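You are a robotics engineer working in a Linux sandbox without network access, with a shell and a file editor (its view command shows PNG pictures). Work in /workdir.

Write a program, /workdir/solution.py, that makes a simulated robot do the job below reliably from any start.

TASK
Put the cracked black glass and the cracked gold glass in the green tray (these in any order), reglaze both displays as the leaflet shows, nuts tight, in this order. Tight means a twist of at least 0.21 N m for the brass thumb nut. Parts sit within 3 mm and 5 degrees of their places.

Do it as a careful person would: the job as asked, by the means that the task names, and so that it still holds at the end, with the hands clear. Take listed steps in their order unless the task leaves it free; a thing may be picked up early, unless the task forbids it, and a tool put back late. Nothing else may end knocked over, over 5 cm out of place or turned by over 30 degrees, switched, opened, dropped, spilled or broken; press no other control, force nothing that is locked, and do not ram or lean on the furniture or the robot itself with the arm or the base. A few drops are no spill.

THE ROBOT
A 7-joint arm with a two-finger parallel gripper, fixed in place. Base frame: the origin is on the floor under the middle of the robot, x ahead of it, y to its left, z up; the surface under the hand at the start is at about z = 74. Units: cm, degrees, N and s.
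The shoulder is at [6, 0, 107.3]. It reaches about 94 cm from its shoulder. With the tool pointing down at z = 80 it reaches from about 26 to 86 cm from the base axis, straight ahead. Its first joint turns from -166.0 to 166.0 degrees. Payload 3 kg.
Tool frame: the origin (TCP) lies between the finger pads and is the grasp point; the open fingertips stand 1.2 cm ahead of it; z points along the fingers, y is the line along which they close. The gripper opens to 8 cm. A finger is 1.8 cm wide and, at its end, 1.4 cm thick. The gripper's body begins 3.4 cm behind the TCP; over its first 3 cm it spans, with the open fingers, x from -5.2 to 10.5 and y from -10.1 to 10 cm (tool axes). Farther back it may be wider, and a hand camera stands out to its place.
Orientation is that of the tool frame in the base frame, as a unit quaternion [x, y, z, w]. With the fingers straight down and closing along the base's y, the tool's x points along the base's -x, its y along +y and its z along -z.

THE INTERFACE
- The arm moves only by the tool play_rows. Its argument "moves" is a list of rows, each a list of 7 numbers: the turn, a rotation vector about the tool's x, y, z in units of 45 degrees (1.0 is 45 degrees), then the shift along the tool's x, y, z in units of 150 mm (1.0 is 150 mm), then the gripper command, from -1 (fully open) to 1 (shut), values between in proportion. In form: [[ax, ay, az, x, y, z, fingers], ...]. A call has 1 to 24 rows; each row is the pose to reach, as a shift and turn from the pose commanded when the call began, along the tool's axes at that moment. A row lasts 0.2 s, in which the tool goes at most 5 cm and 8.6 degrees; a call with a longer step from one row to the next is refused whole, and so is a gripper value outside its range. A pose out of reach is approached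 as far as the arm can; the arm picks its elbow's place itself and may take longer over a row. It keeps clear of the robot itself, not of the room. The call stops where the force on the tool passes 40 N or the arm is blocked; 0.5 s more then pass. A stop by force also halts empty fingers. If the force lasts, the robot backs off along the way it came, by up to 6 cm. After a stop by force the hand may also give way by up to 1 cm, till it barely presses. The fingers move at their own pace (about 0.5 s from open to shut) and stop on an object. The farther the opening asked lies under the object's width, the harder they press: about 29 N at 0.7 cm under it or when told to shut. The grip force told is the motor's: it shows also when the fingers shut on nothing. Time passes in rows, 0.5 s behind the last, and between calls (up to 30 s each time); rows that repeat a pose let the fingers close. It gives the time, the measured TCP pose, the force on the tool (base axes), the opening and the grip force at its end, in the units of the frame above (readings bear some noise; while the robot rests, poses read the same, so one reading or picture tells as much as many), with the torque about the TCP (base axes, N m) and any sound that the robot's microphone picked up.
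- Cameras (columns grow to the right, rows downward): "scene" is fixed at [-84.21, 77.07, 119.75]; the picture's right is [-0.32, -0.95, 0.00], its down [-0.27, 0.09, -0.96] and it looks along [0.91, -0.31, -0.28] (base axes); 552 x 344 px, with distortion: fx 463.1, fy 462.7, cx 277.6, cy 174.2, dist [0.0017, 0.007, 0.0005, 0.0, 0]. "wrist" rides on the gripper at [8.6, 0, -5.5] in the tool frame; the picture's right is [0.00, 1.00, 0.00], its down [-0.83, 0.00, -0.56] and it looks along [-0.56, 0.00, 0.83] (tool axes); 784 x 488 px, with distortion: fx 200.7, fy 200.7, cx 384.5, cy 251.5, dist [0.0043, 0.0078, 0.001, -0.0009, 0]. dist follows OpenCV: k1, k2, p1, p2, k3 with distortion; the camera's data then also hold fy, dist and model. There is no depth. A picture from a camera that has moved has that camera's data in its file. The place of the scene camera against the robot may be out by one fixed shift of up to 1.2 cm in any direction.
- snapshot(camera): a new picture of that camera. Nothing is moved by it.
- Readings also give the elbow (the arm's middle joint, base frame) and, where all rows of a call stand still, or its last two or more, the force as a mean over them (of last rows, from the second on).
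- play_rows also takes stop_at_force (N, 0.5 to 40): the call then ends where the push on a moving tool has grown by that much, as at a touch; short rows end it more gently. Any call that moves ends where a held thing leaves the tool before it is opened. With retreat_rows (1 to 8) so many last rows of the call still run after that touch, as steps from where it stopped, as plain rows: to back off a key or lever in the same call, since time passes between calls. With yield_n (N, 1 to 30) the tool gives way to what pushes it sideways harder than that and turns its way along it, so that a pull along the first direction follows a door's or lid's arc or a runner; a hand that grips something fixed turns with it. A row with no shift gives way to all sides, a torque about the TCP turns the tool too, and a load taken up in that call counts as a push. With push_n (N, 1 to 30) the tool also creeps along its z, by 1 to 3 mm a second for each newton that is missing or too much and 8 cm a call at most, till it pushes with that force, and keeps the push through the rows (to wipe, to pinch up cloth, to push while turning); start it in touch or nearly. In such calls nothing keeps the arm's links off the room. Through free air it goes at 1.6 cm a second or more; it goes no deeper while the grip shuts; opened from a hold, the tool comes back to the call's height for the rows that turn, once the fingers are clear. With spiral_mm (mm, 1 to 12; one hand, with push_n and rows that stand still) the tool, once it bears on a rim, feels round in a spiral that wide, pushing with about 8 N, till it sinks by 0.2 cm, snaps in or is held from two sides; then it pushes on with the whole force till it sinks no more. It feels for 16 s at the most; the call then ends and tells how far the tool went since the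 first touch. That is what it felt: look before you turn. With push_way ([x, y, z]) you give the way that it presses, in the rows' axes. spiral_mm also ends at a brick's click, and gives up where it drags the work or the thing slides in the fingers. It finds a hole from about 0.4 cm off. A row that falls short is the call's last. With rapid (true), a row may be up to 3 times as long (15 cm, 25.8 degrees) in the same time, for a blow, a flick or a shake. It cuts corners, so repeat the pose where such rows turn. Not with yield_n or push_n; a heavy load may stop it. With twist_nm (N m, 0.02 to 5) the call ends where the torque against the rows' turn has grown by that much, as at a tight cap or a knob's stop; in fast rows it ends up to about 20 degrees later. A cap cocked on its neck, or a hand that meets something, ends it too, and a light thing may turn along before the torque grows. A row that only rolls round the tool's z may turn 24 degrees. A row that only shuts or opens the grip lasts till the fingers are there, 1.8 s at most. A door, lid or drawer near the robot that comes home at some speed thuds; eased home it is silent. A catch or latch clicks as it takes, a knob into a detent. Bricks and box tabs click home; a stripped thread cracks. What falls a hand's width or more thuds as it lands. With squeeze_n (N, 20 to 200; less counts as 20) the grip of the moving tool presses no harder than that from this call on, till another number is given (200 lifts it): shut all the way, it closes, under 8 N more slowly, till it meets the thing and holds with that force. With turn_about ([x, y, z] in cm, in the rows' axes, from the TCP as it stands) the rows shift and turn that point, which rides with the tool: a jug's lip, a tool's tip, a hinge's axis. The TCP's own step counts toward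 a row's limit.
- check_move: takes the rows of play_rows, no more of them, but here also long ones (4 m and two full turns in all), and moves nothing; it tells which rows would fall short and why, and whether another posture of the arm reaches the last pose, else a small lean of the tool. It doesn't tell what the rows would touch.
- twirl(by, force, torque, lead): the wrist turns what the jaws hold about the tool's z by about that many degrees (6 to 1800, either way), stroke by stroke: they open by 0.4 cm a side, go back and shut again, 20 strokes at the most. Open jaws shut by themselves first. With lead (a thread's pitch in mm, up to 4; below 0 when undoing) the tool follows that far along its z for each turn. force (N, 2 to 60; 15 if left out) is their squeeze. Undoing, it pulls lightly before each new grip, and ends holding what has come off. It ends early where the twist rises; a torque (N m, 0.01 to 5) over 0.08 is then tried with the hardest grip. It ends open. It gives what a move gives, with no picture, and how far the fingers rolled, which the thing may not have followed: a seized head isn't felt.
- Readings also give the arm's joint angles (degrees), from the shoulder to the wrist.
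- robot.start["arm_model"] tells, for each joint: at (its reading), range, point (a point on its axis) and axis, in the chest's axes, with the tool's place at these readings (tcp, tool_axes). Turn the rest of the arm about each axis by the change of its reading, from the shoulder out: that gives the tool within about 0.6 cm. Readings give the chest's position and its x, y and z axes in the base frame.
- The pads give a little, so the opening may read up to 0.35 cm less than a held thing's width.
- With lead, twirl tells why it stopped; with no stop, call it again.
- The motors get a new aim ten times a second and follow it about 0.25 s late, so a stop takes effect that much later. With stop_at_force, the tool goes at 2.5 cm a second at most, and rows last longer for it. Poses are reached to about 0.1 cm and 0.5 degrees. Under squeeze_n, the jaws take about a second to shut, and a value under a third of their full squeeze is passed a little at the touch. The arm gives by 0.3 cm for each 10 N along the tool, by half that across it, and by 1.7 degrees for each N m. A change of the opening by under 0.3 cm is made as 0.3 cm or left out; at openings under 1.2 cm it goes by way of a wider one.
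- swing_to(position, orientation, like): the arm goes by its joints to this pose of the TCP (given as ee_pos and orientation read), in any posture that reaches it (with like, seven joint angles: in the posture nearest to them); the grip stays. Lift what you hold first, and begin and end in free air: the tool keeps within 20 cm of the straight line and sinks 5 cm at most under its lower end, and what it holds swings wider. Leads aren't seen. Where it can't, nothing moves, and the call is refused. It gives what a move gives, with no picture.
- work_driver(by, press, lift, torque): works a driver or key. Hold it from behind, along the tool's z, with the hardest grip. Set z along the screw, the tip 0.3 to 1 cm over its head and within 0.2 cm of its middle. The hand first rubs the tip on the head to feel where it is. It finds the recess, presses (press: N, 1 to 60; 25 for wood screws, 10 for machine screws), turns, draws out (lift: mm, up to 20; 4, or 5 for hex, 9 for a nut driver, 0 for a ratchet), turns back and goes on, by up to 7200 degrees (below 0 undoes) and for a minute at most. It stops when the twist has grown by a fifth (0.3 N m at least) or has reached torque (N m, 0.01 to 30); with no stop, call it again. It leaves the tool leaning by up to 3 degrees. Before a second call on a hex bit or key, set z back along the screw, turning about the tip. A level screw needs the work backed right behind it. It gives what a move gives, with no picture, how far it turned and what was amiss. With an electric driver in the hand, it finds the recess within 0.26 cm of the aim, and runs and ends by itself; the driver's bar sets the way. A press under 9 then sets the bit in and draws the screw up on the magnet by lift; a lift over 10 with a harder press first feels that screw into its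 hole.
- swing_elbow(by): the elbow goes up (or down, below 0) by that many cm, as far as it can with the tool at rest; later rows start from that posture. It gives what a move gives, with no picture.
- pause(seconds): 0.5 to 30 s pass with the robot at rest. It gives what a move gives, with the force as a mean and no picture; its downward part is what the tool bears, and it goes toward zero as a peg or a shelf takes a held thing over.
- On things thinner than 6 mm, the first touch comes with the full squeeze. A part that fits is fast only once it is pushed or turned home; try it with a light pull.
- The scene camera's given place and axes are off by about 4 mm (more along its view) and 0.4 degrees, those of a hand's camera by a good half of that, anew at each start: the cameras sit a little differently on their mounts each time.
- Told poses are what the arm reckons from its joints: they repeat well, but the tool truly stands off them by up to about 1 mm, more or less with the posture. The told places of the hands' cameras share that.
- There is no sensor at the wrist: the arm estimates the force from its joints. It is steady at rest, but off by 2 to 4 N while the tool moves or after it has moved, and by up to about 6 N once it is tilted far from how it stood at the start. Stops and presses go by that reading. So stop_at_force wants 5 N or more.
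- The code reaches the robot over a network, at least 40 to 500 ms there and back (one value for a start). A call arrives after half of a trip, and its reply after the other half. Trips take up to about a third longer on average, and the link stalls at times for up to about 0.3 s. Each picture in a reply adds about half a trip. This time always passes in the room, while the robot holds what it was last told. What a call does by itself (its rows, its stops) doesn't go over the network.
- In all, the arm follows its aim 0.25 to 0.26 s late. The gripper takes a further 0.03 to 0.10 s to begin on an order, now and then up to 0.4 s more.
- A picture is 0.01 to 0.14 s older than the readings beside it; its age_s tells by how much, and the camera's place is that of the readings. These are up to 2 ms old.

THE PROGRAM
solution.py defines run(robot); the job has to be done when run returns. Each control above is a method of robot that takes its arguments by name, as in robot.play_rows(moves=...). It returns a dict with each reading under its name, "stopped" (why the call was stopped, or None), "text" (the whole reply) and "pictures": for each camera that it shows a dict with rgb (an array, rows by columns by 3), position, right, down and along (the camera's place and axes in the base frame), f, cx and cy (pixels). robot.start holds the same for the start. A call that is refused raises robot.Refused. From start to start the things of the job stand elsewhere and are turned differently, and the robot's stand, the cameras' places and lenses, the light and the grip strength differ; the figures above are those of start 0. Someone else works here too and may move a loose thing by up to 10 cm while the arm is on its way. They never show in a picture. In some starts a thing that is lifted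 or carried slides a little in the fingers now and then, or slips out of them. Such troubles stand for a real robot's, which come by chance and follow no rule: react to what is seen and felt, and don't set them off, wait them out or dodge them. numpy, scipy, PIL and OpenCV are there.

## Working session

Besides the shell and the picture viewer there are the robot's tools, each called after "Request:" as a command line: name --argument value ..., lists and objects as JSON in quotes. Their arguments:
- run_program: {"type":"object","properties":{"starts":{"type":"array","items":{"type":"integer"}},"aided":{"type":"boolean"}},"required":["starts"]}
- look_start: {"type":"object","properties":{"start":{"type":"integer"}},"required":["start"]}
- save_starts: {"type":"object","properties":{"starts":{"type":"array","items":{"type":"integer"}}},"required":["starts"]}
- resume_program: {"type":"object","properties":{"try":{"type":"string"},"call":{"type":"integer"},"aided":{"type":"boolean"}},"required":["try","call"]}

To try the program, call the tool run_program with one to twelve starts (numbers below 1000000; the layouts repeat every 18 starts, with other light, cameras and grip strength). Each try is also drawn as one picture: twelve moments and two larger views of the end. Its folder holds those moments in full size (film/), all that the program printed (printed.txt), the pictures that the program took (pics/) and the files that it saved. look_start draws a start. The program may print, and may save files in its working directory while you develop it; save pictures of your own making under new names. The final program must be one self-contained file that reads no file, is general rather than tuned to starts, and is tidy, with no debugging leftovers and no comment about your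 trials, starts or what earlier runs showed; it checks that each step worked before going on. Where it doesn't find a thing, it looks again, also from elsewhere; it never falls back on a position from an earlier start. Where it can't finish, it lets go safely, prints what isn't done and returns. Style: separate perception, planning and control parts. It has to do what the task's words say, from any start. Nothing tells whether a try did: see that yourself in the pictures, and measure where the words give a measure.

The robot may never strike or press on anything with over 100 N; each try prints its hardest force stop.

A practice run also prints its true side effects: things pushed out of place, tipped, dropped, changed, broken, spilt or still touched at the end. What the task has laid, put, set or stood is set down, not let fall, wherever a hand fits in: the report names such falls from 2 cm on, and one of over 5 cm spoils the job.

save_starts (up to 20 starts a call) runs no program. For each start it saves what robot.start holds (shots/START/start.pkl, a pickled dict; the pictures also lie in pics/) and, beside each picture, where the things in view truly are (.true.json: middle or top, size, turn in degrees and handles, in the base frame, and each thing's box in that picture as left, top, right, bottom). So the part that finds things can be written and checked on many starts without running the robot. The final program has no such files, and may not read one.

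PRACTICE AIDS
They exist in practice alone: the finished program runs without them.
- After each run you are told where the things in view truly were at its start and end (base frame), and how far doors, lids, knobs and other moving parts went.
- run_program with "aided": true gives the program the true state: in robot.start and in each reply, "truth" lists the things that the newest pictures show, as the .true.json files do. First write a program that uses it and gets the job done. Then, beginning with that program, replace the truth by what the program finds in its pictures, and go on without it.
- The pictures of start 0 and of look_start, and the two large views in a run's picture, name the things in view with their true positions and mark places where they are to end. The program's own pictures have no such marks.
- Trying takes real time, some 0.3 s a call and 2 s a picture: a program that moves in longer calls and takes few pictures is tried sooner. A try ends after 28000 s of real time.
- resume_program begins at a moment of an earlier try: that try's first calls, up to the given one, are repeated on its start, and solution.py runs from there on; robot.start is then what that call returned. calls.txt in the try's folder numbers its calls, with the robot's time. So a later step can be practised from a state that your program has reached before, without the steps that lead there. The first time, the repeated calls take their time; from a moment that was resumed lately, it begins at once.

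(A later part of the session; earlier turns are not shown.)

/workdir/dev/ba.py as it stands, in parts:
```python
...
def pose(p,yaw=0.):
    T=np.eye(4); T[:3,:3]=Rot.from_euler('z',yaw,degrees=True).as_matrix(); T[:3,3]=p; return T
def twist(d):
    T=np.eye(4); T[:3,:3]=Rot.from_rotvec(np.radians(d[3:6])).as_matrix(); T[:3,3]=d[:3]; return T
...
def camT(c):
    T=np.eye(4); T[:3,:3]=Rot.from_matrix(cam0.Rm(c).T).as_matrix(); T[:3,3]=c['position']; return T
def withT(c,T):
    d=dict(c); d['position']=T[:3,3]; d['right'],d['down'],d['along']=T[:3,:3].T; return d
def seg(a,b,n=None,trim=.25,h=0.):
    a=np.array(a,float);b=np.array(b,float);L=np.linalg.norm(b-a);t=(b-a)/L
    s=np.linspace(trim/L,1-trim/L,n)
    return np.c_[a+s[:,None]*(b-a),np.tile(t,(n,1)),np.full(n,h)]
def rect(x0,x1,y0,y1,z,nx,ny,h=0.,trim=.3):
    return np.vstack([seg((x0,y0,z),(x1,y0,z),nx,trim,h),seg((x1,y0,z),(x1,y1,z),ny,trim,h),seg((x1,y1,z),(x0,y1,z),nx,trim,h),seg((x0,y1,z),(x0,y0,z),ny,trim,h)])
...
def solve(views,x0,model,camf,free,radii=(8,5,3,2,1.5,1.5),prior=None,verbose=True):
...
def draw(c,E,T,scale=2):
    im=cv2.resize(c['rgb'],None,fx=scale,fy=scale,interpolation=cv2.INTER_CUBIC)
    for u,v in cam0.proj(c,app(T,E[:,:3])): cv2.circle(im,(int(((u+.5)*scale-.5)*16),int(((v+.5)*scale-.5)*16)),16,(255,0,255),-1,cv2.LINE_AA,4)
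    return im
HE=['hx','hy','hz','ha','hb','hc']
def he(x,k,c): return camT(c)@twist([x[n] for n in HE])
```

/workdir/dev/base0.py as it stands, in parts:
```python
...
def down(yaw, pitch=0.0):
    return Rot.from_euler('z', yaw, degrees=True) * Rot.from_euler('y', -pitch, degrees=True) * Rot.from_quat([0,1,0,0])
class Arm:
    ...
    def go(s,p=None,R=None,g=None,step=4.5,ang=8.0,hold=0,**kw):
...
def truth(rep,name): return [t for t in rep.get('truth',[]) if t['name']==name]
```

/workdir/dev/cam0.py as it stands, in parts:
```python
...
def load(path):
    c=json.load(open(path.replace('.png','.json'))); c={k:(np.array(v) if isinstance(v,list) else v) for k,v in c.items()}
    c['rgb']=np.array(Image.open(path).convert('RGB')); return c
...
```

View /tmp/a.png

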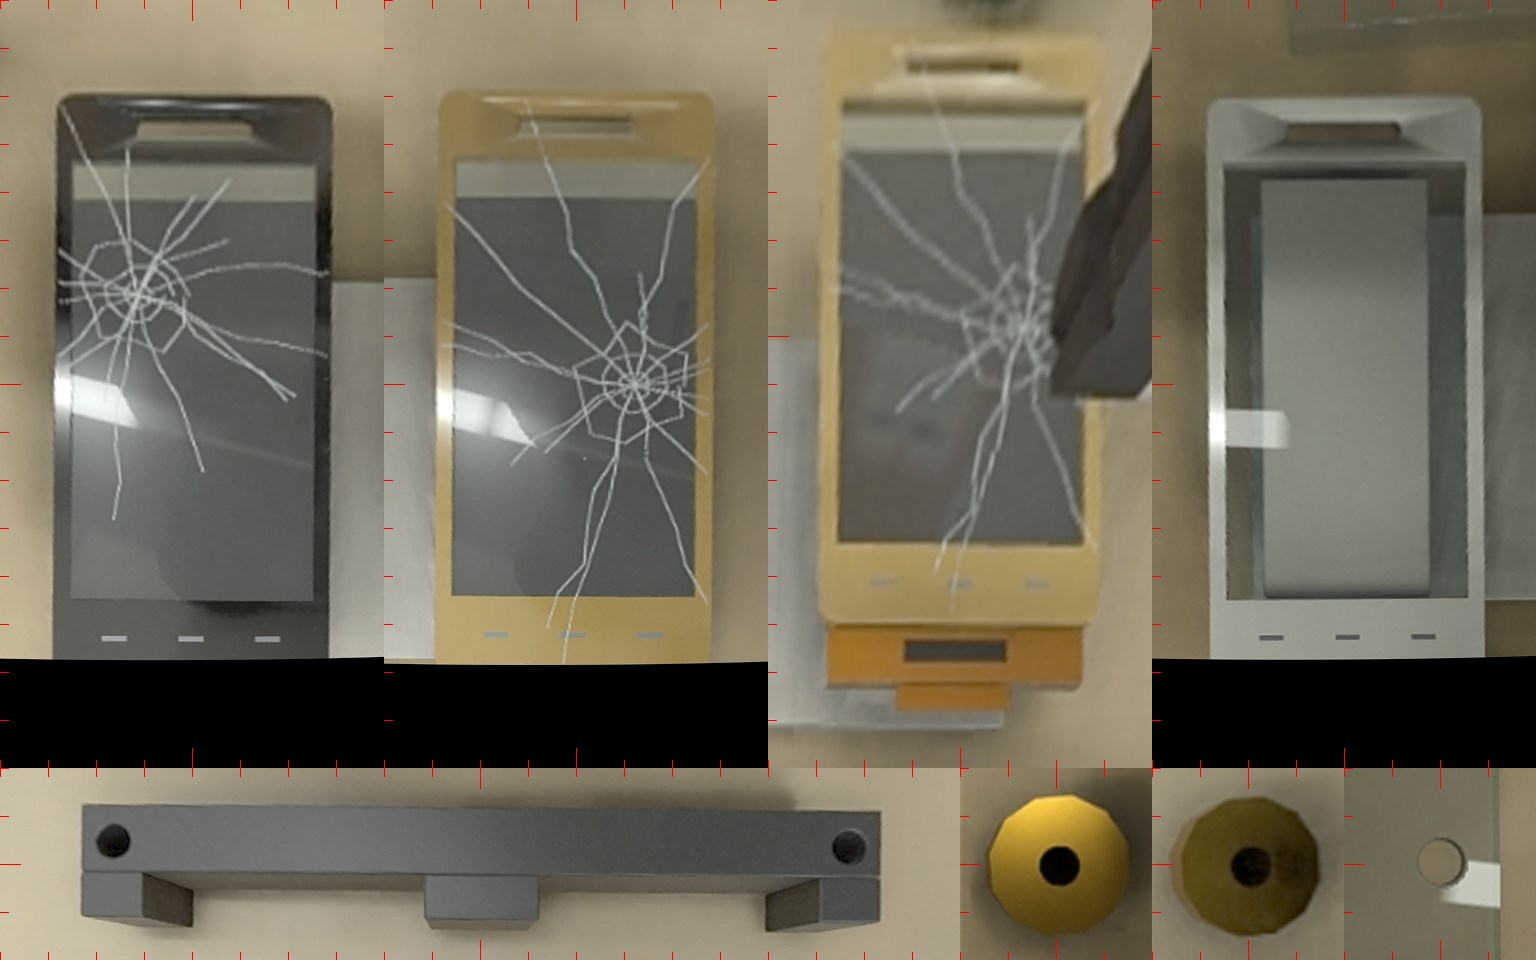

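```bash
cd /workdir/dev; python3 -c "
from ba import *
ims=[]
for f in ['../runs/005_start9/pics/009_wrist.png','../runs/005_start9/pics/120_wrist.png','../shots/7/pics/000_wrist.png']:
    a=cam0.load(f)['rgb']; a=(255*(a/255.)**.6).astype(np.uint8)
    ims.append(cv2.resize(np.hstack([a[300:380,225:320],a[300:380,445:540]]),None,fx=6,fy=6,interpolation=cv2.INTER_CUBIC))
Image.fromarray(np.vstack(ims)).save('/tmp/a.png')
"
```

```text
(no output)
```

View /tmp/a.png

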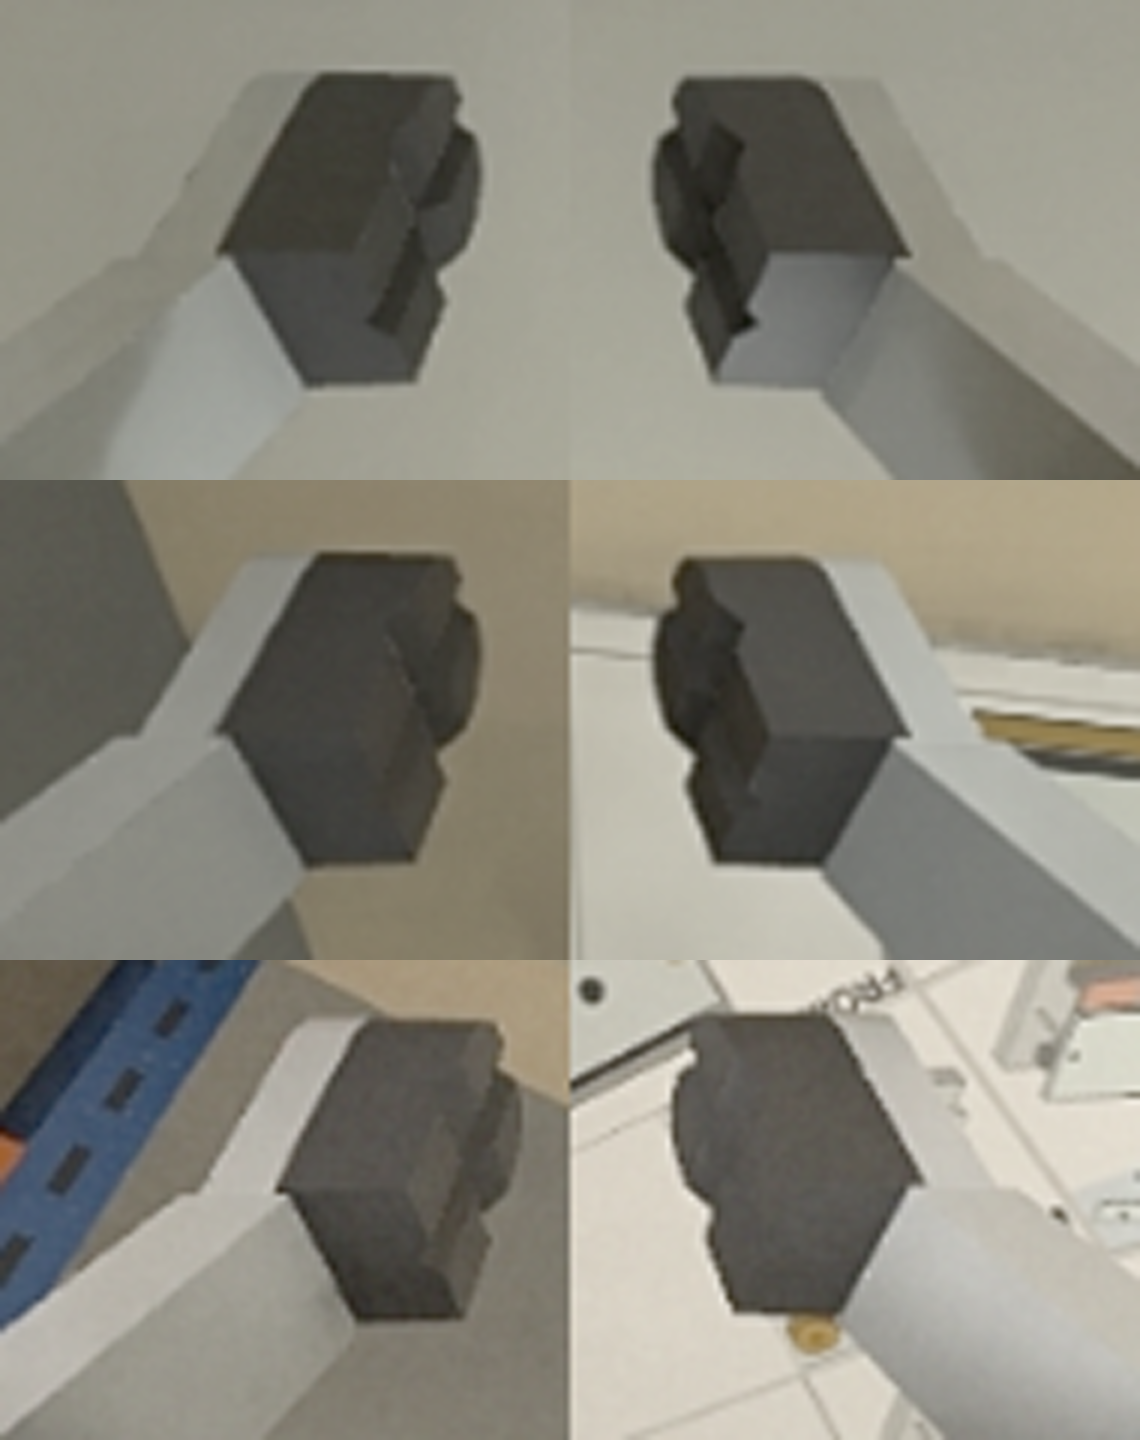

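```bash
cd /workdir && cat dev/base0.py > solution.py; cat >> solution.py <<'E'
def run(robot):
    a=Arm(robot); log=[]
    m=truth(robot.start,'bonding mould')[0]; c=np.array(m['centre']); c[2]=76; y0=m['yaw']+90
    a.go([a.p[0],a.p[1],100])
    for yaw,pitch,roll,d in [(0,0,0,20),(0,0,0,14),(0,-25,0,18),(0,15,0,18),(0,0,22,18),(0,0,-22,18),(45,0,0,18),(85,0,0,18),(85,-25,0,18),(85,10,0,18),(-45,0,0,18),(-90,0,0,18),(-90,-25,0,18),(-90,10,0,18),(-150,0,0,18),(-150,-20,0,18)]:
        R=down(y0+yaw,pitch)*Rot.from_euler('x',roll,degrees=True)
        p=c-R.apply(np.array([8.6,0,-5.5])+d*np.array([-.2,0,.98]))
        r=a.go(p,R,hold=0); e0=np.array(r['ee_pos'])-p; r0=np.degrees((Rot.from_quat(r['orientation'])*R.inv()).as_rotvec())
        r=robot.pause(seconds=0.5); e1=np.array(r['ee_pos'])-p; r1=np.degrees((Rot.from_quat(r['orientation'])*R.inv()).as_rotvec())
        s=robot.snapshot(camera='wrist')
        print(yaw,pitch,roll,e0.round(2),r0.round(2),e1.round(2),r1.round(2))
        log.append(dict(p=p,R=R.as_matrix(),r={k:v for k,v in r.items() if k!='pictures'},pic=s['pictures']['wrist']))
    pickle.dump((m,log),open('cal.pkl','wb'))
E
```

```text
(no output)
```

Request:
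run_program --starts '[9,7,14]' --aided true

```text
start 9: the program ran to its end; ended at 52 s after 49 calls; force stops 0; side effects: none; picture: runs/006_start9/film.png
truly, at the start (base frame, cm): cracked black glass middle [40.0, 39.3, 76.8], turned -76.0 degrees; scrap top [64.1, 35.3, 74.4], turned -112.0 degrees; cracked gold glass middle [42.1, 30.3, 76.8], turned -76.0 degrees; bare display middle [38.4, 38.9, 76.6], turned -76.0 degrees; new white glass middle [42.2, -9.6, 76.6], turned -88.0 degrees; orange press pad middle [43.7, 50.8, 76.7], turned -105.0 degrees; black guide bar middle [67.2, 11.9, 74.7], turned -116.0 degrees; bare display middle [40.6, 30.0, 76.6], turned -76.0 degrees; new white glass middle [42.6, -18.8, 76.6], turned -88.0 degrees; orange press pad middle [61.6, 53.7, 76.7], turned -79.0 degrees; black guide bar middle [34.3, 12.1, 74.7], turned -88.0 degrees; clear press plate middle [59.2, -18.1, 75.7], turned 96.0 degrees; brass thumb nut middle [41.2, -27.7, 74.7], turned 131.0 degrees; brass thumb nut middle [32.2, -14.3, 74.7], turned 80.0 degrees; bonding mould middle [51.5, 11.1, 76.8], turned -90.0 degrees; display rest middle [39.5, 34.4, 75.2], turned -76.0 degrees
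truly, at the end (base frame, cm): cracked black glass middle [40.0, 39.3, 76.8], turned -76.0 degrees; scrap top [64.1, 35.3, 74.4], turned -112.0 degrees; cracked gold glass middle [42.1, 30.3, 76.8], turned -76.0 degrees; bare display middle [38.4, 38.9, 76.6], turned -76.0 degrees; new white glass middle [42.2, -9.6, 76.6], turned -88.0 degrees; orange press pad middle [43.7, 50.8, 76.7], turned -105.0 degrees; black guide bar middle [67.2, 11.9, 74.7], turned -116.0 degrees; bare display middle [40.6, 30.0, 76.6], turned -76.0 degrees; new white glass middle [42.6, -18.8, 76.6], turned -88.0 degrees; orange press pad middle [61.6, 53.7, 76.7], turned -79.0 degrees; black guide bar middle [34.3, 12.1, 74.7], turned -88.0 degrees; clear press plate middle [59.2, -18.1, 75.7], turned 96.0 degrees; brass thumb nut middle [41.2, -27.7, 74.7], turned 131.0 degrees; brass thumb nut middle [32.2, -14.3, 74.7], turned 80.0 degrees; bonding mould middle [51.5, 11.1, 76.8], turned -90.0 degrees; new glass rest middle [42.4, -14.2, 75.2], turned -88.0 degrees
0 0 0 [ 0.06 -0.04 -0.05] [0.11 0.11 0.  ] [ 0.01  0.01 -0.03] [ 0.   -0.11  0.  ]
0 0 0 [ 0.02  0.02 -0.02] [0. 0. 0.] [0.02 0.04 0.  ] [ 0.   -0.11  0.  ]
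0 -25 0 [0.02 0.04 0.03] [-0.09 -0.04  0.14] [0.01 0.03 0.  ] [-0.09 -0.18  0.14]
0 15 0 [0.02 0.02 0.03] [ 0.34 -0.29  0.04] [ 0.04  0.   -0.  ] [ 0.24 -0.06 -0.08]
0 0 22 [0.06 0.05 0.1 ] [-0.26 -0.13 -0.09] [0.02 0.04 0.05] [-0.01 -0.11  0.02]
0 0 -22 [-0.01  0.03 -0.04] [ 0.26 -0.16  0.2 ] [ 0.    0.03 -0.04] [ 0.15 -0.16  0.2 ]
45 0 0 [ 0.02 -0.06  0.01] [-0.02 -0.26 -0.08] [ 0.   -0.03 -0.01] [ 0.19 -0.17 -0.23]
85 0 0 [ 0.01  0.01 -0.04] [ 0.15 -0.17  0.06] [ 0.03 -0.01 -0.06] [ 0.15 -0.17 -0.19]
85 -25 0 [0.05 0.01 0.05] [-0.36  0.04 -0.15] [0.03 0.02 0.06] [-0.18  0.05 -0.07]
85 10 0 [-0.01  0.02 -0.01] [ 0.22 -0.23  0.1 ] [-0.01  0.   -0.03] [ 0.06 -0.22  0.02]
-45 0 0 [ 0.07  0.03 -0.01] [-0.15 -0.06 -0.03] [0.07 0.04 0.  ] [-0.04 -0.11  0.08]
-90 0 0 [-0.02  0.04  0.03] [-0.08 -0.24 -0.4 ] [0.01 0.03 0.  ] [-0.08 -0.08 -0.16]
-90 -25 0 [ 0.02 -0.04 -0.07] [ 0.22 -0.38 -0.17] [ 0.01 -0.02 -0.06] [ 0.   -0.28 -0.23]
-90 10 0 [ 0.04  0.03 -0.02] [-0.14  0.09  0.07] [ 0.    0.03 -0.  ] [ 0.1  -0.01 -0.08]
-150 0 0 [ 0.02  0.   -0.04] [-0.17  0.19  0.02] [ 0.02  0.   -0.05] [-0.17  0.19 -0.09]
-150 -20 0 [-0.05  0.01 -0.06] [ 0.26 -0.22  0.29] [-0.01  0.02 -0.04] [0.19 0.02 0.28]

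start 7: the program ran to its end; ended at 50 s after 49 calls; force stops 0; side effects: none; picture: runs/006_start7/film.png
truly, at the start (base frame, cm): cracked black glass middle [14.8, 49.5, 76.8], turned -44.0 degrees; scrap top [33.2, 60.0, 74.4], turned -36.0 degrees; cracked gold glass middle [21.4, 43.1, 76.8], turned -44.0 degrees; bare display middle [13.7, 48.3, 76.6], turned -44.0 degrees; new white glass middle [42.9, 12.5, 76.6], turned -37.0 degrees; orange press pad middle [2.8, 55.3, 76.7], turned -71.0 degrees; black guide bar middle [49.7, 48.8, 74.7], turned -55.0 degrees; bare display middle [20.3, 42.0, 76.6], turned -44.0 degrees; new white glass middle [50.3, 7.0, 76.6], turned -37.0 degrees; orange press pad middle [19.5, 72.5, 76.7], turned -47.0 degrees; black guide bar middle [24.6, 27.5, 74.7], turned -27.0 degrees; clear press plate middle [65.5, 22.7, 75.7], turned -125.0 degrees; brass thumb nut middle [54.4, -1.8, 74.7], turned 34.0 degrees; brass thumb nut middle [62.0, 3.3, 74.7], turned -77.0 degrees; bonding mould middle [39.2, 33.7, 76.8], turned -45.0 degrees; new glass rest middle [46.6, 9.7, 75.2], turned -37.0 degrees
truly, at the end (base frame, cm): cracked black glass middle [14.8, 49.5, 76.8], turned -44.0 degrees; scrap top [33.2, 60.0, 74.4], turned -36.0 degrees; cracked gold glass middle [21.4, 43.1, 76.8], turned -44.0 degrees; bare display middle [13.7, 48.3, 76.6], turned -44.0 degrees; new white glass middle [42.9, 12.5, 76.6], turned -37.0 degrees; orange press pad middle [2.8, 55.3, 76.7], turned -71.0 degrees; black guide bar middle [49.7, 48.8, 74.7], turned -55.0 degrees; bare display middle [20.3, 42.0, 76.6], turned -44.0 degrees; new white glass middle [50.3, 7.0, 76.6], turned -37.0 degrees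; orange press pad middle [19.5, 72.5, 76.7], turned -47.0 degrees; black guide bar middle [24.6, 27.5, 74.7], turned -27.0 degrees; clear press plate middle [65.5, 22.7, 75.7], turned -125.0 degrees; brass thumb nut middle [54.4, -1.8, 74.7], turned 34.0 degrees; brass thumb nut middle [62.0, 3.3, 74.7], turned -77.0 degrees; bonding mould middle [39.2, 33.7, 76.8], turned -45.0 degrees; new glass rest middle [46.6, 9.7, 75.2], turned -37.0 degrees
0 0 0 [-0.01  0.03  0.02] [ 0.15 -0.06  0.18] [-0.05 -0.    0.04] [ 0.3  -0.12  0.03]
0 0 0 [-0.   -0.04 -0.01] [0.11 0.04 0.03] [-0.01 -0.05  0.01] [ 0.15 -0.06  0.03]
0 -25 0 [-0.06  0.02 -0.02] [ 0.03 -0.1   0.05] [-0.05  0.01  0.  ] [ 0.12 -0.31  0.07]
0 15 0 [-0.01  0.01  0.01] [ 0.33 -0.16 -0.03] [0.02 0.04 0.01] [ 0.12 -0.    0.07]
0 0 22 [-0.08 -0.    0.04] [-0.16 -0.18  0.08] [-0.06 -0.02  0.04] [ 0.09 -0.17  0.22]
0 0 -22 [-0.05  0.06  0.06] [0.21 0.05 0.16] [-0.03  0.04  0.02] [-0.03 -0.02  0.03]
45 0 0 [-0.08 -0.03  0.01] [ 0.08 -0.24  0.  ] [-0.05  0.01  0.02] [ 0.16 -0.16 -0.16]
85 0 0 [0.   0.07 0.01] [ 0.37 -0.3  -0.05] [-0.04 -0.02  0.01] [ 0.31 -0.15 -0.31]
85 -25 0 [0.03 0.02 0.  ] [-0.05 -0.2   0.1 ] [ 0.05 -0.    0.03] [ 0.12 -0.15  0.01]
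85 10 0 [-0.03 -0.02 -0.  ] [0.19 0.04 0.21] [-0.04 -0.01 -0.01] [ 0.03 -0.01  0.11]
-45 0 0 [ 0.05  0.03 -0.01] [-0.11  0.11 -0.23] [ 0.03  0.04 -0.01] [0.   0.11 0.11]
-90 0 0 [-0.01 -0.01 -0.03] [ 0.21 -0.09 -0.13] [ 0.   -0.01 -0.03] [ 0.21 -0.09  0.08]
-90 -25 0 [-0.01  0.02  0.01] [ 0.31 -0.    0.13] [-0.02  0.02  0.02] [ 0.14 -0.05  0.04]
-90 10 0 [0.02 0.06 0.06] [ 0.18 -0.01 -0.19] [0.02 0.04 0.04] [ 0.22  0.09 -0.2 ]
-150 0 0 [-0.01  0.01  0.02] [0.09 0.07 0.05] [-0.01  0.02  0.01] [0.09 0.07 0.21]
-150 -20 0 [-0.05 -0.01 -0.01] [-0.06 -0.11  0.21] [-0.02 -0.   -0.04] [-0.19  0.1   0.07]

start 14: the program ran to its end; ended at 51 s after 49 calls; force stops 0; side effects: none; picture: runs/006_start14/film.png
truly, at the start (base frame, cm): cracked black glass middle [18.0, 50.8, 76.8], turned -43.0 degrees; scrap top [31.6, 60.0, 74.4], turned -45.0 degrees; cracked gold glass middle [24.8, 44.6, 76.8], turned -43.0 degrees; bare display middle [17.0, 49.6, 76.6], turned -43.0 degrees; new white glass middle [56.5, 16.9, 76.6], turned -25.0 degrees; orange press pad middle [9.5, 61.0, 76.7], turned -18.0 degrees; black guide bar middle [51.0, 53.1, 74.7], turned -4.0 degrees; bare display middle [23.7, 43.4, 76.6], turned -43.0 degrees; new white glass middle [64.8, 13.0, 76.6], turned -25.0 degrees; orange press pad middle [21.0, 71.0, 76.7], turned -50.0 degrees; black guide bar middle [28.5, 28.9, 74.7], turned 130.0 degrees; clear press plate middle [71.1, 29.1, 75.7], turned -44.0 degrees; brass thumb nut middle [55.5, 3.4, 74.7], turned 28.0 degrees; brass thumb nut middle [37.8, 14.8, 74.7], turned -63.0 degrees; display rest middle [20.3, 46.5, 75.2], turned -43.0 degrees; bonding mould middle [42.7, 37.2, 76.8], turned -45.0 degrees
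truly, at the end (base frame, cm): cracked black glass middle [18.0, 50.8, 76.8], turned -43.0 degrees; scrap top [31.6, 60.0, 74.4], turned -45.0 degrees; cracked gold glass middle [24.8, 44.6, 76.8], turned -43.0 degrees; bare display middle [17.0, 49.6, 76.6], turned -43.0 degrees; new white glass middle [56.5, 16.9, 76.6], turned -25.0 degrees; orange press pad middle [9.5, 61.0, 76.7], turned -18.0 degrees; black guide bar middle [51.0, 53.1, 74.7], turned -4.0 degrees; bare display middle [23.7, 43.4, 76.6], turned -43.0 degrees; new white glass middle [64.8, 13.0, 76.6], turned -25.0 degrees; orange press pad middle [21.0, 71.0, 76.7], turned -50.0 degrees; black guide bar middle [28.5, 28.9, 74.7], turned 130.0 degrees; clear press plate middle [71.1, 29.1, 75.7], turned -44.0 degrees; brass thumb nut middle [55.5, 3.4, 74.7], turned 28.0 degrees; brass thumb nut middle [37.8, 14.8, 74.7], turned -63.0 degrees; bonding mould middle [42.7, 37.2, 76.8], turned -45.0 degrees; new glass rest middle [60.7, 14.9, 75.2], turned -25.0 degrees
0 0 0 [ 0.04 -0.09  0.03] [-0.04  0.11  0.18] [ 0.03 -0.    0.02] [0.   0.   0.03]
0 0 0 [ 0.03  0.04 -0.02] [0.   0.   0.03] [-0.   -0.   -0.01] [0.   0.   0.03]
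0 -25 0 [ 0.02 -0.01 -0.02] [-0.18  0.05 -0.05] [ 0.02 -0.01 -0.02] [-0.08  0.09 -0.07]
0 15 0 [-0.02 -0.03  0.08] [ 0.03 -0.04 -0.05] [-0.    0.01  0.04] [-0.17  0.14 -0.09]
0 0 22 [ 0.08 -0.06  0.07] [-0.06 -0.06 -0.18] [ 0.03 -0.04  0.05] [ 0.14  0.04 -0.06]
0 0 -22 [ 0.04 -0.04 -0.02] [ 0.13 -0.15 -0.27] [ 0.02 -0.02 -0.01] [ 0.02 -0.2  -0.26]
45 0 0 [-0.08  0.   -0.03] [-0.16  0.    0.  ] [-0.05 -0.01  0.02] [-0.16  0.    0.  ]
85 0 0 [-0.02 -0.01  0.02] [-0.  -0.   0.1] [-0.02 -0.    0.03] [-0.  -0.   0.1]
85 -25 0 [-0.03  0.02  0.05] [ 0.1  -0.14  0.11] [-0.03  0.01  0.07] [ 0.1  -0.14  0.11]
85 10 0 [ 0.04 -0.07  0.01] [-0.14 -0.06 -0.09] [ 0.02 -0.04  0.02] [-0.14 -0.06 -0.09]
-45 0 0 [ 0.01 -0.03  0.04] [ 0.23  0.11 -0.46] [ 0.02 -0.04  0.04] [ 0.23  0.11 -0.23]
-90 0 0 [-0.08 -0.02 -0.05] [-0.04 -0.11 -0.03] [-0.06 -0.   -0.04] [-0.04 -0.11  0.23]
-90 -25 0 [ 0.03  0.03 -0.05] [-0.11  0.07 -0.17] [ 0.02  0.04 -0.02] [-0.26 -0.01 -0.11]
-90 10 0 [-0.04 -0.04  0.01] [-0.09 -0.02  0.  ] [-0.01 -0.03  0.02] [ 0.01 -0.07  0.01]
-150 0 0 [0.02 0.01 0.04] [ 0.3  -0.2  -0.21] [-0.01  0.02  0.01] [ 0.14 -0.18  0.05]
-150 -20 0 [-0.06 -0.01  0.03] [-0.   -0.33  0.01] [-0.01 -0.01 -0.01] [-0.14 -0.12 -0.12]
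```

```bash
ls /workdir/runs
```

```text
002_start9
003_start9
004_start9
005_start9
006_start14
006_start7
006_start9
```

```bash
cd /workdir/dev; cat > m3.py <<'E'
from ba import *
import pickle
def model(x):
    E=[rect(s*x['bx']-x['bw'],s*x['bx']+x['bw'],-x['bl']+x['by'],x['bl']+x['by'],x['bz'],10,20,.6) for s in(-1,1)]
    E+=[rect(-x['lw'],x['lw'],-x['l1'],-x['l0'],0,30,2),rect(-x['lw'],x['lw'],x['w0'],x['w1'],0,30,2),rect(-11.5,11.5,-9,9,0,30,24,1.8)]
    return np.vstack(E),pose((x['x'],x['y'],x['z']),x['yaw'])
out={}
for s in (9,7,14):
    m,log=pickle.load(open(f'../runs/006_start{s}/cal.pkl','rb')); V=[l['pic'] for l in log]
    Ms=[]
    for l in log:
        T=np.eye(4);T[:3,:3]=Rot.from_quat(l['r']['orientation']).as_matrix();T[:3,3]=l['r']['ee_pos']; Ms.append(np.linalg.inv(T)@camT(l['pic']))
    Ms=np.array(Ms); print('mount',Ms[:,:3,3].mean(0).round(3),Ms[:,:3,3].std(0).round(3),np.degrees(np.arcsin(-Ms[:,0,2].mean())),Ms[:,:3,:3].mean(0).round(4).tolist())
    x=dict(x=m['centre'][0],y=m['centre'][1],z=76,yaw=m['yaw'],bx=4.2,bw=2.2,bl=5,by=0,bz=.6,lw=8.55,l0=7.75,l1=8.95,w0=7.75,w1=8.95,**{n:0 for n in HE})
    x=solve(V,x,model,he,['x','y','z','yaw']+HE,radii=(8,5,3),verbose=False)
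    x=solve(V,x,model,he,[k for k in x],radii=(3,2,1.5)); print(m['centre'],m['yaw'])
    out[s]=x; D=[]
    for k,c in enumerate(V):
        y=dict(x)
        y=solve([c],y,model,he,['x','y','z','yaw'],radii=(2,1.5),verbose=False); D.append([y[n]-x[n] for n in('x','y','z','yaw')])
    print(np.array(D).T.round(2))
pickle.dump(out,open('m3.pkl','wb'))
E
python3 m3.py
```

```text
mount [ 8.555e+00  7.000e-03 -5.435e+00] [0.019 0.025 0.014] 34.206473869341906 [[0.0003, -0.827, -0.5622], [1.0, 0.0004, -0.0002], [0.0004, -0.5622, 0.827]]
n [316, 214, 314, 232, 289, 288, 295, 296, 314, 294, 295, 300, 306, 298, 292, 299] mad [0.18, 0.33, 0.21, 0.24, 0.18, 0.21, 0.12, 0.19, 0.14, 0.14, 0.07, 0.17, 0.13, 0.12, 0.16, 0.49]
{'x': 51.549, 'y': 11.13, 'z': 75.996, 'yaw': -90.055, 'bx': 4.242, 'bw': 2.224, 'bl': 5.05, 'by': -0.005, 'bz': 0.526, 'lw': 8.581, 'l0': 7.777, 'l1': 9.002, 'w0': 7.771, 'w1': 9.002, 'hx': 0.103, 'hy': -0.047, 'hz': -0.04, 'ha': -0.015, 'hb': 0.103, 'hc': -0.125}
[51.5, 11.1, 76.8] -90.0
[[ 0.   -0.01 -0.02  0.01 -0.01  0.01  0.   -0.01  0.01  0.01 -0.    0.01
   0.    0.01 -0.   -0.03]
 [-0.01 -0.01 -0.    0.01  0.02 -0.01 -0.01  0.02  0.01 -0.    0.   -0.01
   0.01  0.   -0.   -0.01]
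 [-0.01  0.04 -0.01  0.01 -0.   -0.03 -0.01 -0.01  0.01  0.01  0.    0.01
   0.   -0.01 -0.01 -0.04]
 [-0.02 -0.04  0.06  0.09  0.02  0.05  0.04  0.02  0.03  0.02  0.01  0.02
  -0.03  0.    0.06  0.07]]
mount [ 8.567  0.01  -5.418] [0.025 0.031 0.016] 34.204750134624305 [[0.0009, -0.827, -0.5622], [1.0, 0.0009, 0.0002], [0.0003, -0.5622, 0.827]]
n [316, 216, 315, 230, 295, 297, 296, 300, 315, 299, 296, 304, 310, 300, 295, 310] mad [0.2, 0.17, 0.19, 0.25, 0.16, 0.31, 0.11, 0.1, 0.19, 0.11, 0.1, 0.12, 0.19, 0.1, 0.18, 0.2]
{'x': 39.233, 'y': 33.652, 'z': 76.008, 'yaw': -44.838, 'bx': 4.247, 'bw': 2.226, 'bl': 5.058, 'by': 0.001, 'bz': 0.51, 'lw': 8.586, 'l0': 7.771, 'l1': 9.001, 'w0': 7.78, 'w1': 9.002, 'hx': -0.112, 'hy': 0.046, 'hz': -0.31, 'ha': -0.024, 'hb': 0.186, 'hc': 0.169}
[39.2, 33.7, 76.8] -45.0
[[ 0.   -0.01  0.01  0.    0.01 -0.02 -0.01  0.01 -0.02  0.01 -0.    0.02
  -0.02  0.   -0.01  0.01]
 [-0.   -0.01 -0.02  0.    0.01 -0.02  0.   -0.    0.    0.    0.   -0.01
  -0.    0.    0.01 -0.  ]
 [-0.02  0.02 -0.01  0.02  0.01 -0.02  0.    0.    0.    0.   -0.01 -0.02
  -0.02 -0.   -0.    0.01]
 [-0.04  0.02  0.07  0.07 -0.02 -0.04 -0.    0.   -0.04 -0.01 -0.06 -0.01
  -0.01 -0.03  0.07  0.07]]
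mount [ 8.57  -0.011 -5.422] [0.027 0.018 0.023] 34.26069247378811 [[-0.0005, -0.8265, -0.563], [1.0, -0.0002, -0.0006], [0.0004, -0.563, 0.8265]]
n [315, 214, 314, 230, 289, 287, 295, 299, 316, 299, 296, 300, 309, 296, 289, 309] mad [0.23, 0.24, 0.17, 0.16, 0.18, 0.16, 0.28, 0.12, 0.12, 0.16, 0.13, 0.12, 0.17, 0.16, 0.16, 0.17]
{'x': 42.719, 'y': 37.206, 'z': 75.976, 'yaw': -45.385, 'bx': 4.236, 'bw': 2.219, 'bl': 5.042, 'by': -0.008, 'bz': 0.55, 'lw': 8.591, 'l0': 7.789, 'l1': 9.004, 'w0': 7.772, 'w1': 9.003, 'hx': 0.194, 'hy': 0.321, 'hz': -0.365, 'ha': -0.008, 'hb': -0.057, 'hc': 0.435}
[42.7, 37.2, 76.8] -45.0
[[ 0.02 -0.    0.01 -0.   -0.01 -0.01 -0.01 -0.    0.   -0.01 -0.01 -0.01
   0.01  0.    0.   -0.  ]
 [-0.01  0.01 -0.    0.01 -0.01  0.01 -0.03 -0.    0.    0.02 -0.01  0.
   0.01 -0.01 -0.    0.01]
 [-0.03  0.03 -0.    0.01  0.02 -0.   -0.   -0.01 -0.01  0.   -0.01 -0.01
  -0.01  0.02 -0.01  0.  ]
 [-0.07 -0.03  0.    0.09  0.03  0.05 -0.   -0.01 -0.01  0.01  0.   -0.
  -0.03 -0.01  0.01  0.03]]
```

```bash
cd /workdir/dev; cat > m4.py <<'E'
from ba import *
import ba,pickle
def model(x):
    E=[rect(s*x['bx']-x['bw'],s*x['bx']+x['bw'],-x['bl']+x['by'],x['bl']+x['by'],x['bz'],10,20,.6) for s in(-1,1)]
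    E+=[rect(-x['lw'],x['lw'],-x['l1'],-x['l0'],0,30,2),rect(-x['lw'],x['lw'],x['w0'],x['w1'],0,30,2),rect(-x['pw'],x['pw'],-x['pl'],x['pl'],x['pz'],30,24,1.8)]
    return np.vstack(E),pose((x['x'],x['y'],x['z']),x['yaw'])
X=pickle.load(open('m3.pkl','rb'))
def he2(x,k,c):
    c['f']=x['f'];c['fy']=x['fy'];c['cx']=x['cx'];c['cy']=x['cy'];c['dist']=np.array([x['k1'],x['k2'],x['p1'],x['p2'],0]); return he(x,k,c)
w0=ba.withT
def w2(c,T): return w0(c,T)
for s in (9,7,14):
    m,log=pickle.load(open(f'../runs/006_start{s}/cal.pkl','rb')); V=[l['pic'] for l in log]
    x=dict(X[s],f=200.7,fy=200.7,cx=384.5,cy=251.5,k1=.0043,k2=.0078,p1=.001,p2=-.0009,pw=11.5,pl=9,pz=0)
    x=solve(V,x,model,he2,[k for k in x],radii=(2,1.5)); X[s]=x
    print({k:round(x[k],4) for k in ('k1','k2','p1','p2')})
pickle.dump(X,open('m4.pkl','wb'))
E
python3 m4.py
```

```text
n [316, 214, 314, 231, 289, 288, 295, 297, 315, 295, 294, 299, 305, 298, 292, 299] mad [0.14, 0.11, 0.18, 0.26, 0.17, 0.2, 0.11, 0.2, 0.12, 0.14, 0.09, 0.19, 0.14, 0.11, 0.15, 0.48]
{'x': 51.55, 'y': 11.13, 'z': 76.016, 'yaw': -90.074, 'bx': 4.21, 'bw': 2.207, 'bl': 5.012, 'by': -0.004, 'bz': 0.503, 'lw': 8.511, 'l0': 7.715, 'l1': 8.926, 'w0': 7.705, 'w1': 8.924, 'hx': 0.095, 'hy': -0.134, 'hz': 0.119, 'ha': 0.236, 'hb': 0.004, 'hc': -0.127, 'f': 200.4, 'fy': 200.4, 'cx': 384.067, 'cy': 250.229, 'k1': 0.006, 'k2': 0.007, 'p1': 0.0, 'p2': -0.001, 'pw': 11.407, 'pl': 8.938, 'pz': -0.025}
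{'k1': np.float64(0.006), 'k2': np.float64(0.0074), 'p1': np.float64(0.0001), 'p2': np.float64(-0.0014)}
n [316, 216, 314, 230, 295, 297, 296, 300, 316, 298, 297, 304, 311, 300, 295, 304] mad [0.15, 0.12, 0.15, 0.22, 0.17, 0.27, 0.11, 0.11, 0.21, 0.1, 0.09, 0.15, 0.16, 0.12, 0.13, 0.18]
{'x': 39.232, 'y': 33.653, 'z': 76.029, 'yaw': -44.794, 'bx': 4.234, 'bw': 2.216, 'bl': 5.037, 'by': 0.001, 'bz': 0.496, 'lw': 8.55, 'l0': 7.738, 'l1': 8.961, 'w0': 7.743, 'w1': 8.959, 'hx': -0.147, 'hy': -0.013, 'hz': -0.182, 'ha': 0.381, 'hb': 0.18, 'hc': 0.149, 'f': 200.011, 'fy': 199.937, 'cx': 383.98, 'cy': 249.714, 'k1': 0.006, 'k2': 0.008, 'p1': -0.001, 'p2': -0.001, 'pw': 11.432, 'pl': 8.966, 'pz': -0.011}
{'k1': np.float64(0.0063), 'k2': np.float64(0.0077), 'p1': np.float64(-0.0006), 'p2': np.float64(-0.0009)}
n [315, 214, 314, 230, 289, 287, 295, 299, 316, 299, 296, 300, 309, 296, 289, 310] mad [0.21, 0.11, 0.16, 0.19, 0.19, 0.15, 0.26, 0.1, 0.14, 0.15, 0.13, 0.1, 0.16, 0.17, 0.15, 0.13]
{'x': 42.717, 'y': 37.205, 'z': 75.981, 'yaw': -45.381, 'bx': 4.206, 'bw': 2.204, 'bl': 5.005, 'by': -0.005, 'bz': 0.541, 'lw': 8.535, 'l0': 7.736, 'l1': 8.943, 'w0': 7.719, 'w1': 8.943, 'hx': 0.168, 'hy': 0.226, 'hz': -0.197, 'ha': 0.128, 'hb': -0.138, 'hc': 0.435, 'f': 200.219, 'fy': 200.218, 'cx': 383.895, 'cy': 250.563, 'k1': 0.003, 'k2': 0.008, 'p1': -0.0, 'p2': -0.001, 'pw': 11.395, 'pl': 8.932, 'pz': 0.02}
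{'k1': np.float64(0.003), 'k2': np.float64(0.0075), 'p1': np.float64(-0.0002), 'p2': np.float64(-0.0011)}
```

```bash
cd /workdir/dev; cat > m5.py <<'E'
from ba import *
import ba,pickle
def model(x):
    E=[rect(s*x['bx']-x['bw'],s*x['bx']+x['bw'],-x['bl'],x['bl'],x['bz'],10,20,.5) for s in(-1,1)]
    E+=[rect(-x['lw'],x['lw'],-x['l1'],-x['l0'],0,30,2),rect(-x['lw'],x['lw'],x['l0'],x['l1'],0,30,2)]
    return np.vstack(E),pose((x['x'],x['y'],x['z']),x['yaw'])
X=pickle.load(open('m4.pkl','rb'))
def he2(x,k,c):
    c['f']=x['f'];c['fy']=x['f'];c['cx']=x['cx'];c['cy']=x['cy'];c['dist']=np.array([x['k1'],x['k2'],x['p1'],x['p2'],0]); return he(x,k,c)
a=np.radians(34.21); MOUNT=np.eye(4); MOUNT[:3,:3]=[[0,-np.cos(a),-np.sin(a)],[1,0,0],[0,-np.sin(a),np.cos(a)]]; MOUNT[:3,3]=[8.564,0,-5.425]
def fingers(x):
    E=[]
    for s in(-1,1):
        w=4.0; hx=x['fx']; yi=s*(w+x['fi']); yo=s*(w+x['fo']); z1=x['z1']; z0=x['z0']
        E+=[seg((hx,yi,z1),(hx,yo,z1),6,.2),seg((hx,yo,z1),(hx,yo,z0),10,.25),seg((hx,yo,z0),(-hx,yo,z0),8,.3),seg((-hx,yo,z0),(-hx,yi,z0),6,.2),seg((-hx,yi,z0),(-hx,yi,z0+.6),4,.15)]
    return np.vstack(E),np.eye(4)
if __name__=='__main__':
  for s in (9,7,14):
    m,log=pickle.load(open(f'../runs/006_start{s}/cal.pkl','rb')); V=[l['pic'] for l in log]
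    x=dict(X[s],bx=4.2,bw=2.2,bl=5,bz=.5,p1=.001,p2=-.0009,k1=.0043,k2=.0078)
    x=solve(V,x,model,he2,['x','y','z','yaw','lw','l0','l1','f','cx','cy','k1','p1','p2']+HE,radii=(2,1.5)); X[s]=x
    print({k:round(float(x[k]),4) for k in ('k1','k2','p1','p2')})
    for c in V: c['vmax']=480
    y=dict(x,fx=.88,fi=0,fo=1.0,z1=1.2,z0=-.65)
    cam=lambda y,k,c: MOUNT@twist([y[n] for n in HE])
    y=solve(V,y,fingers,cam,['fx','fi','fo','z1','z0'],radii=(5,3,2,1.5))
    print([l['r']['grip_width'] for l in log][:4])
  E,T=fingers(y); im=draw(withT(V[0],cam(y,0,0)),E,T,5)[1450:1900,1200:2700]; Image.fromarray(im).save('/tmp/a.png')
  pickle.dump(X,open('m5.pkl','wb'))
E
python3 m5.py
```

```text
n [208, 144, 206, 156, 203, 203, 210, 222, 227, 219, 209, 224, 224, 221, 205, 210] mad [0.13, 0.07, 0.15, 0.26, 0.19, 0.15, 0.1, 0.16, 0.14, 0.15, 0.07, 0.19, 0.12, 0.11, 0.12, 0.42]
{'x': 51.546, 'y': 11.132, 'z': 76.014, 'yaw': -90.008, 'lw': 8.49, 'l0': 7.69, 'l1': 8.9, 'f': 200.703, 'cx': 384.032, 'cy': 250.622, 'k1': 0.005, 'p1': 0.001, 'p2': -0.001, 'hx': 0.11, 'hy': -0.144, 'hz': 0.137, 'ha': 0.146, 'hb': -0.023, 'hc': -0.195}
{'k1': 0.0055, 'k2': 0.0078, 'p1': 0.0005, 'p2': -0.0013}
n [55, 51, 50, 55, 53, 51, 56, 53, 51, 52, 53, 54, 51, 56, 52, 51] mad [0.1, 0.09, 0.11, 0.11, 0.12, 0.12, 0.1, 0.12, 0.08, 0.12, 0.1, 0.09, 0.1, 0.1, 0.11, 0.11]
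{'fx': 0.759, 'fi': -0.047, 'fo': 1.019, 'z1': 1.124, 'z0': -0.536}
[8.02, 8.02, 8.02, 8.02]
n [208, 144, 207, 156, 208, 208, 210, 224, 227, 222, 210, 228, 228, 224, 206, 218] mad [0.13, 0.14, 0.13, 0.2, 0.18, 0.25, 0.07, 0.11, 0.2, 0.11, 0.07, 0.14, 0.14, 0.11, 0.12, 0.17]
{'x': 39.231, 'y': 33.656, 'z': 76.009, 'yaw': -44.711, 'lw': 8.488, 'l0': 7.684, 'l1': 8.893, 'f': 200.935, 'cx': 384.148, 'cy': 251.095, 'k1': 0.006, 'p1': 0.001, 'p2': -0.001, 'hx': -0.134, 'hy': -0.042, 'hz': -0.136, 'ha': 0.065, 'hb': 0.225, 'hc': 0.074}
{'k1': 0.0061, 'k2': 0.0078, 'p1': 0.0009, 'p2': -0.0006}
n [59, 56, 54, 56, 57, 58, 58, 59, 54, 58, 62, 57, 58, 58, 57, 55] mad [0.26, 0.24, 0.25, 0.22, 0.26, 0.21, 0.27, 0.33, 0.23, 0.33, 0.29, 0.2, 0.24, 0.24, 0.2, 0.35]
{'fx': 0.81, 'fi': -0.059, 'fo': 1.012, 'z1': 1.059, 'z0': -0.533}
[8.0, 8.0, 8.0, 8.0]
n [208, 144, 208, 156, 204, 202, 210, 223, 228, 223, 210, 224, 227, 220, 203, 215] mad [0.17, 0.11, 0.12, 0.16, 0.23, 0.18, 0.26, 0.08, 0.14, 0.18, 0.12, 0.11, 0.16, 0.15, 0.1, 0.1]
{'x': 42.711, 'y': 37.203, 'z': 76.005, 'yaw': -45.399, 'lw': 8.503, 'l0': 7.701, 'l1': 8.91, 'f': 200.194, 'cx': 383.829, 'cy': 250.107, 'k1': 0.004, 'p1': -0.0, 'p2': -0.001, 'hx': 0.187, 'hy': 0.207, 'hz': -0.156, 'ha': 0.246, 'hb': -0.221, 'hc': 0.428}
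{'k1': 0.0045, 'k2': 0.0078, 'p1': -0.0003, 'p2': -0.0014}
n [47, 49, 54, 56, 46, 50, 52, 49, 53, 50, 47, 47, 51, 48, 47, 44] mad [0.15, 0.14, 0.16, 0.16, 0.16, 0.15, 0.19, 0.24, 0.18, 0.2, 0.16, 0.17, 0.16, 0.13, 0.27, 0.25]
{'fx': 0.821, 'fi': -0.078, 'fo': 1.039, 'z1': 1.051, 'z0': -0.521}
[8.01, 8.01, 8.01, 8.01]
```

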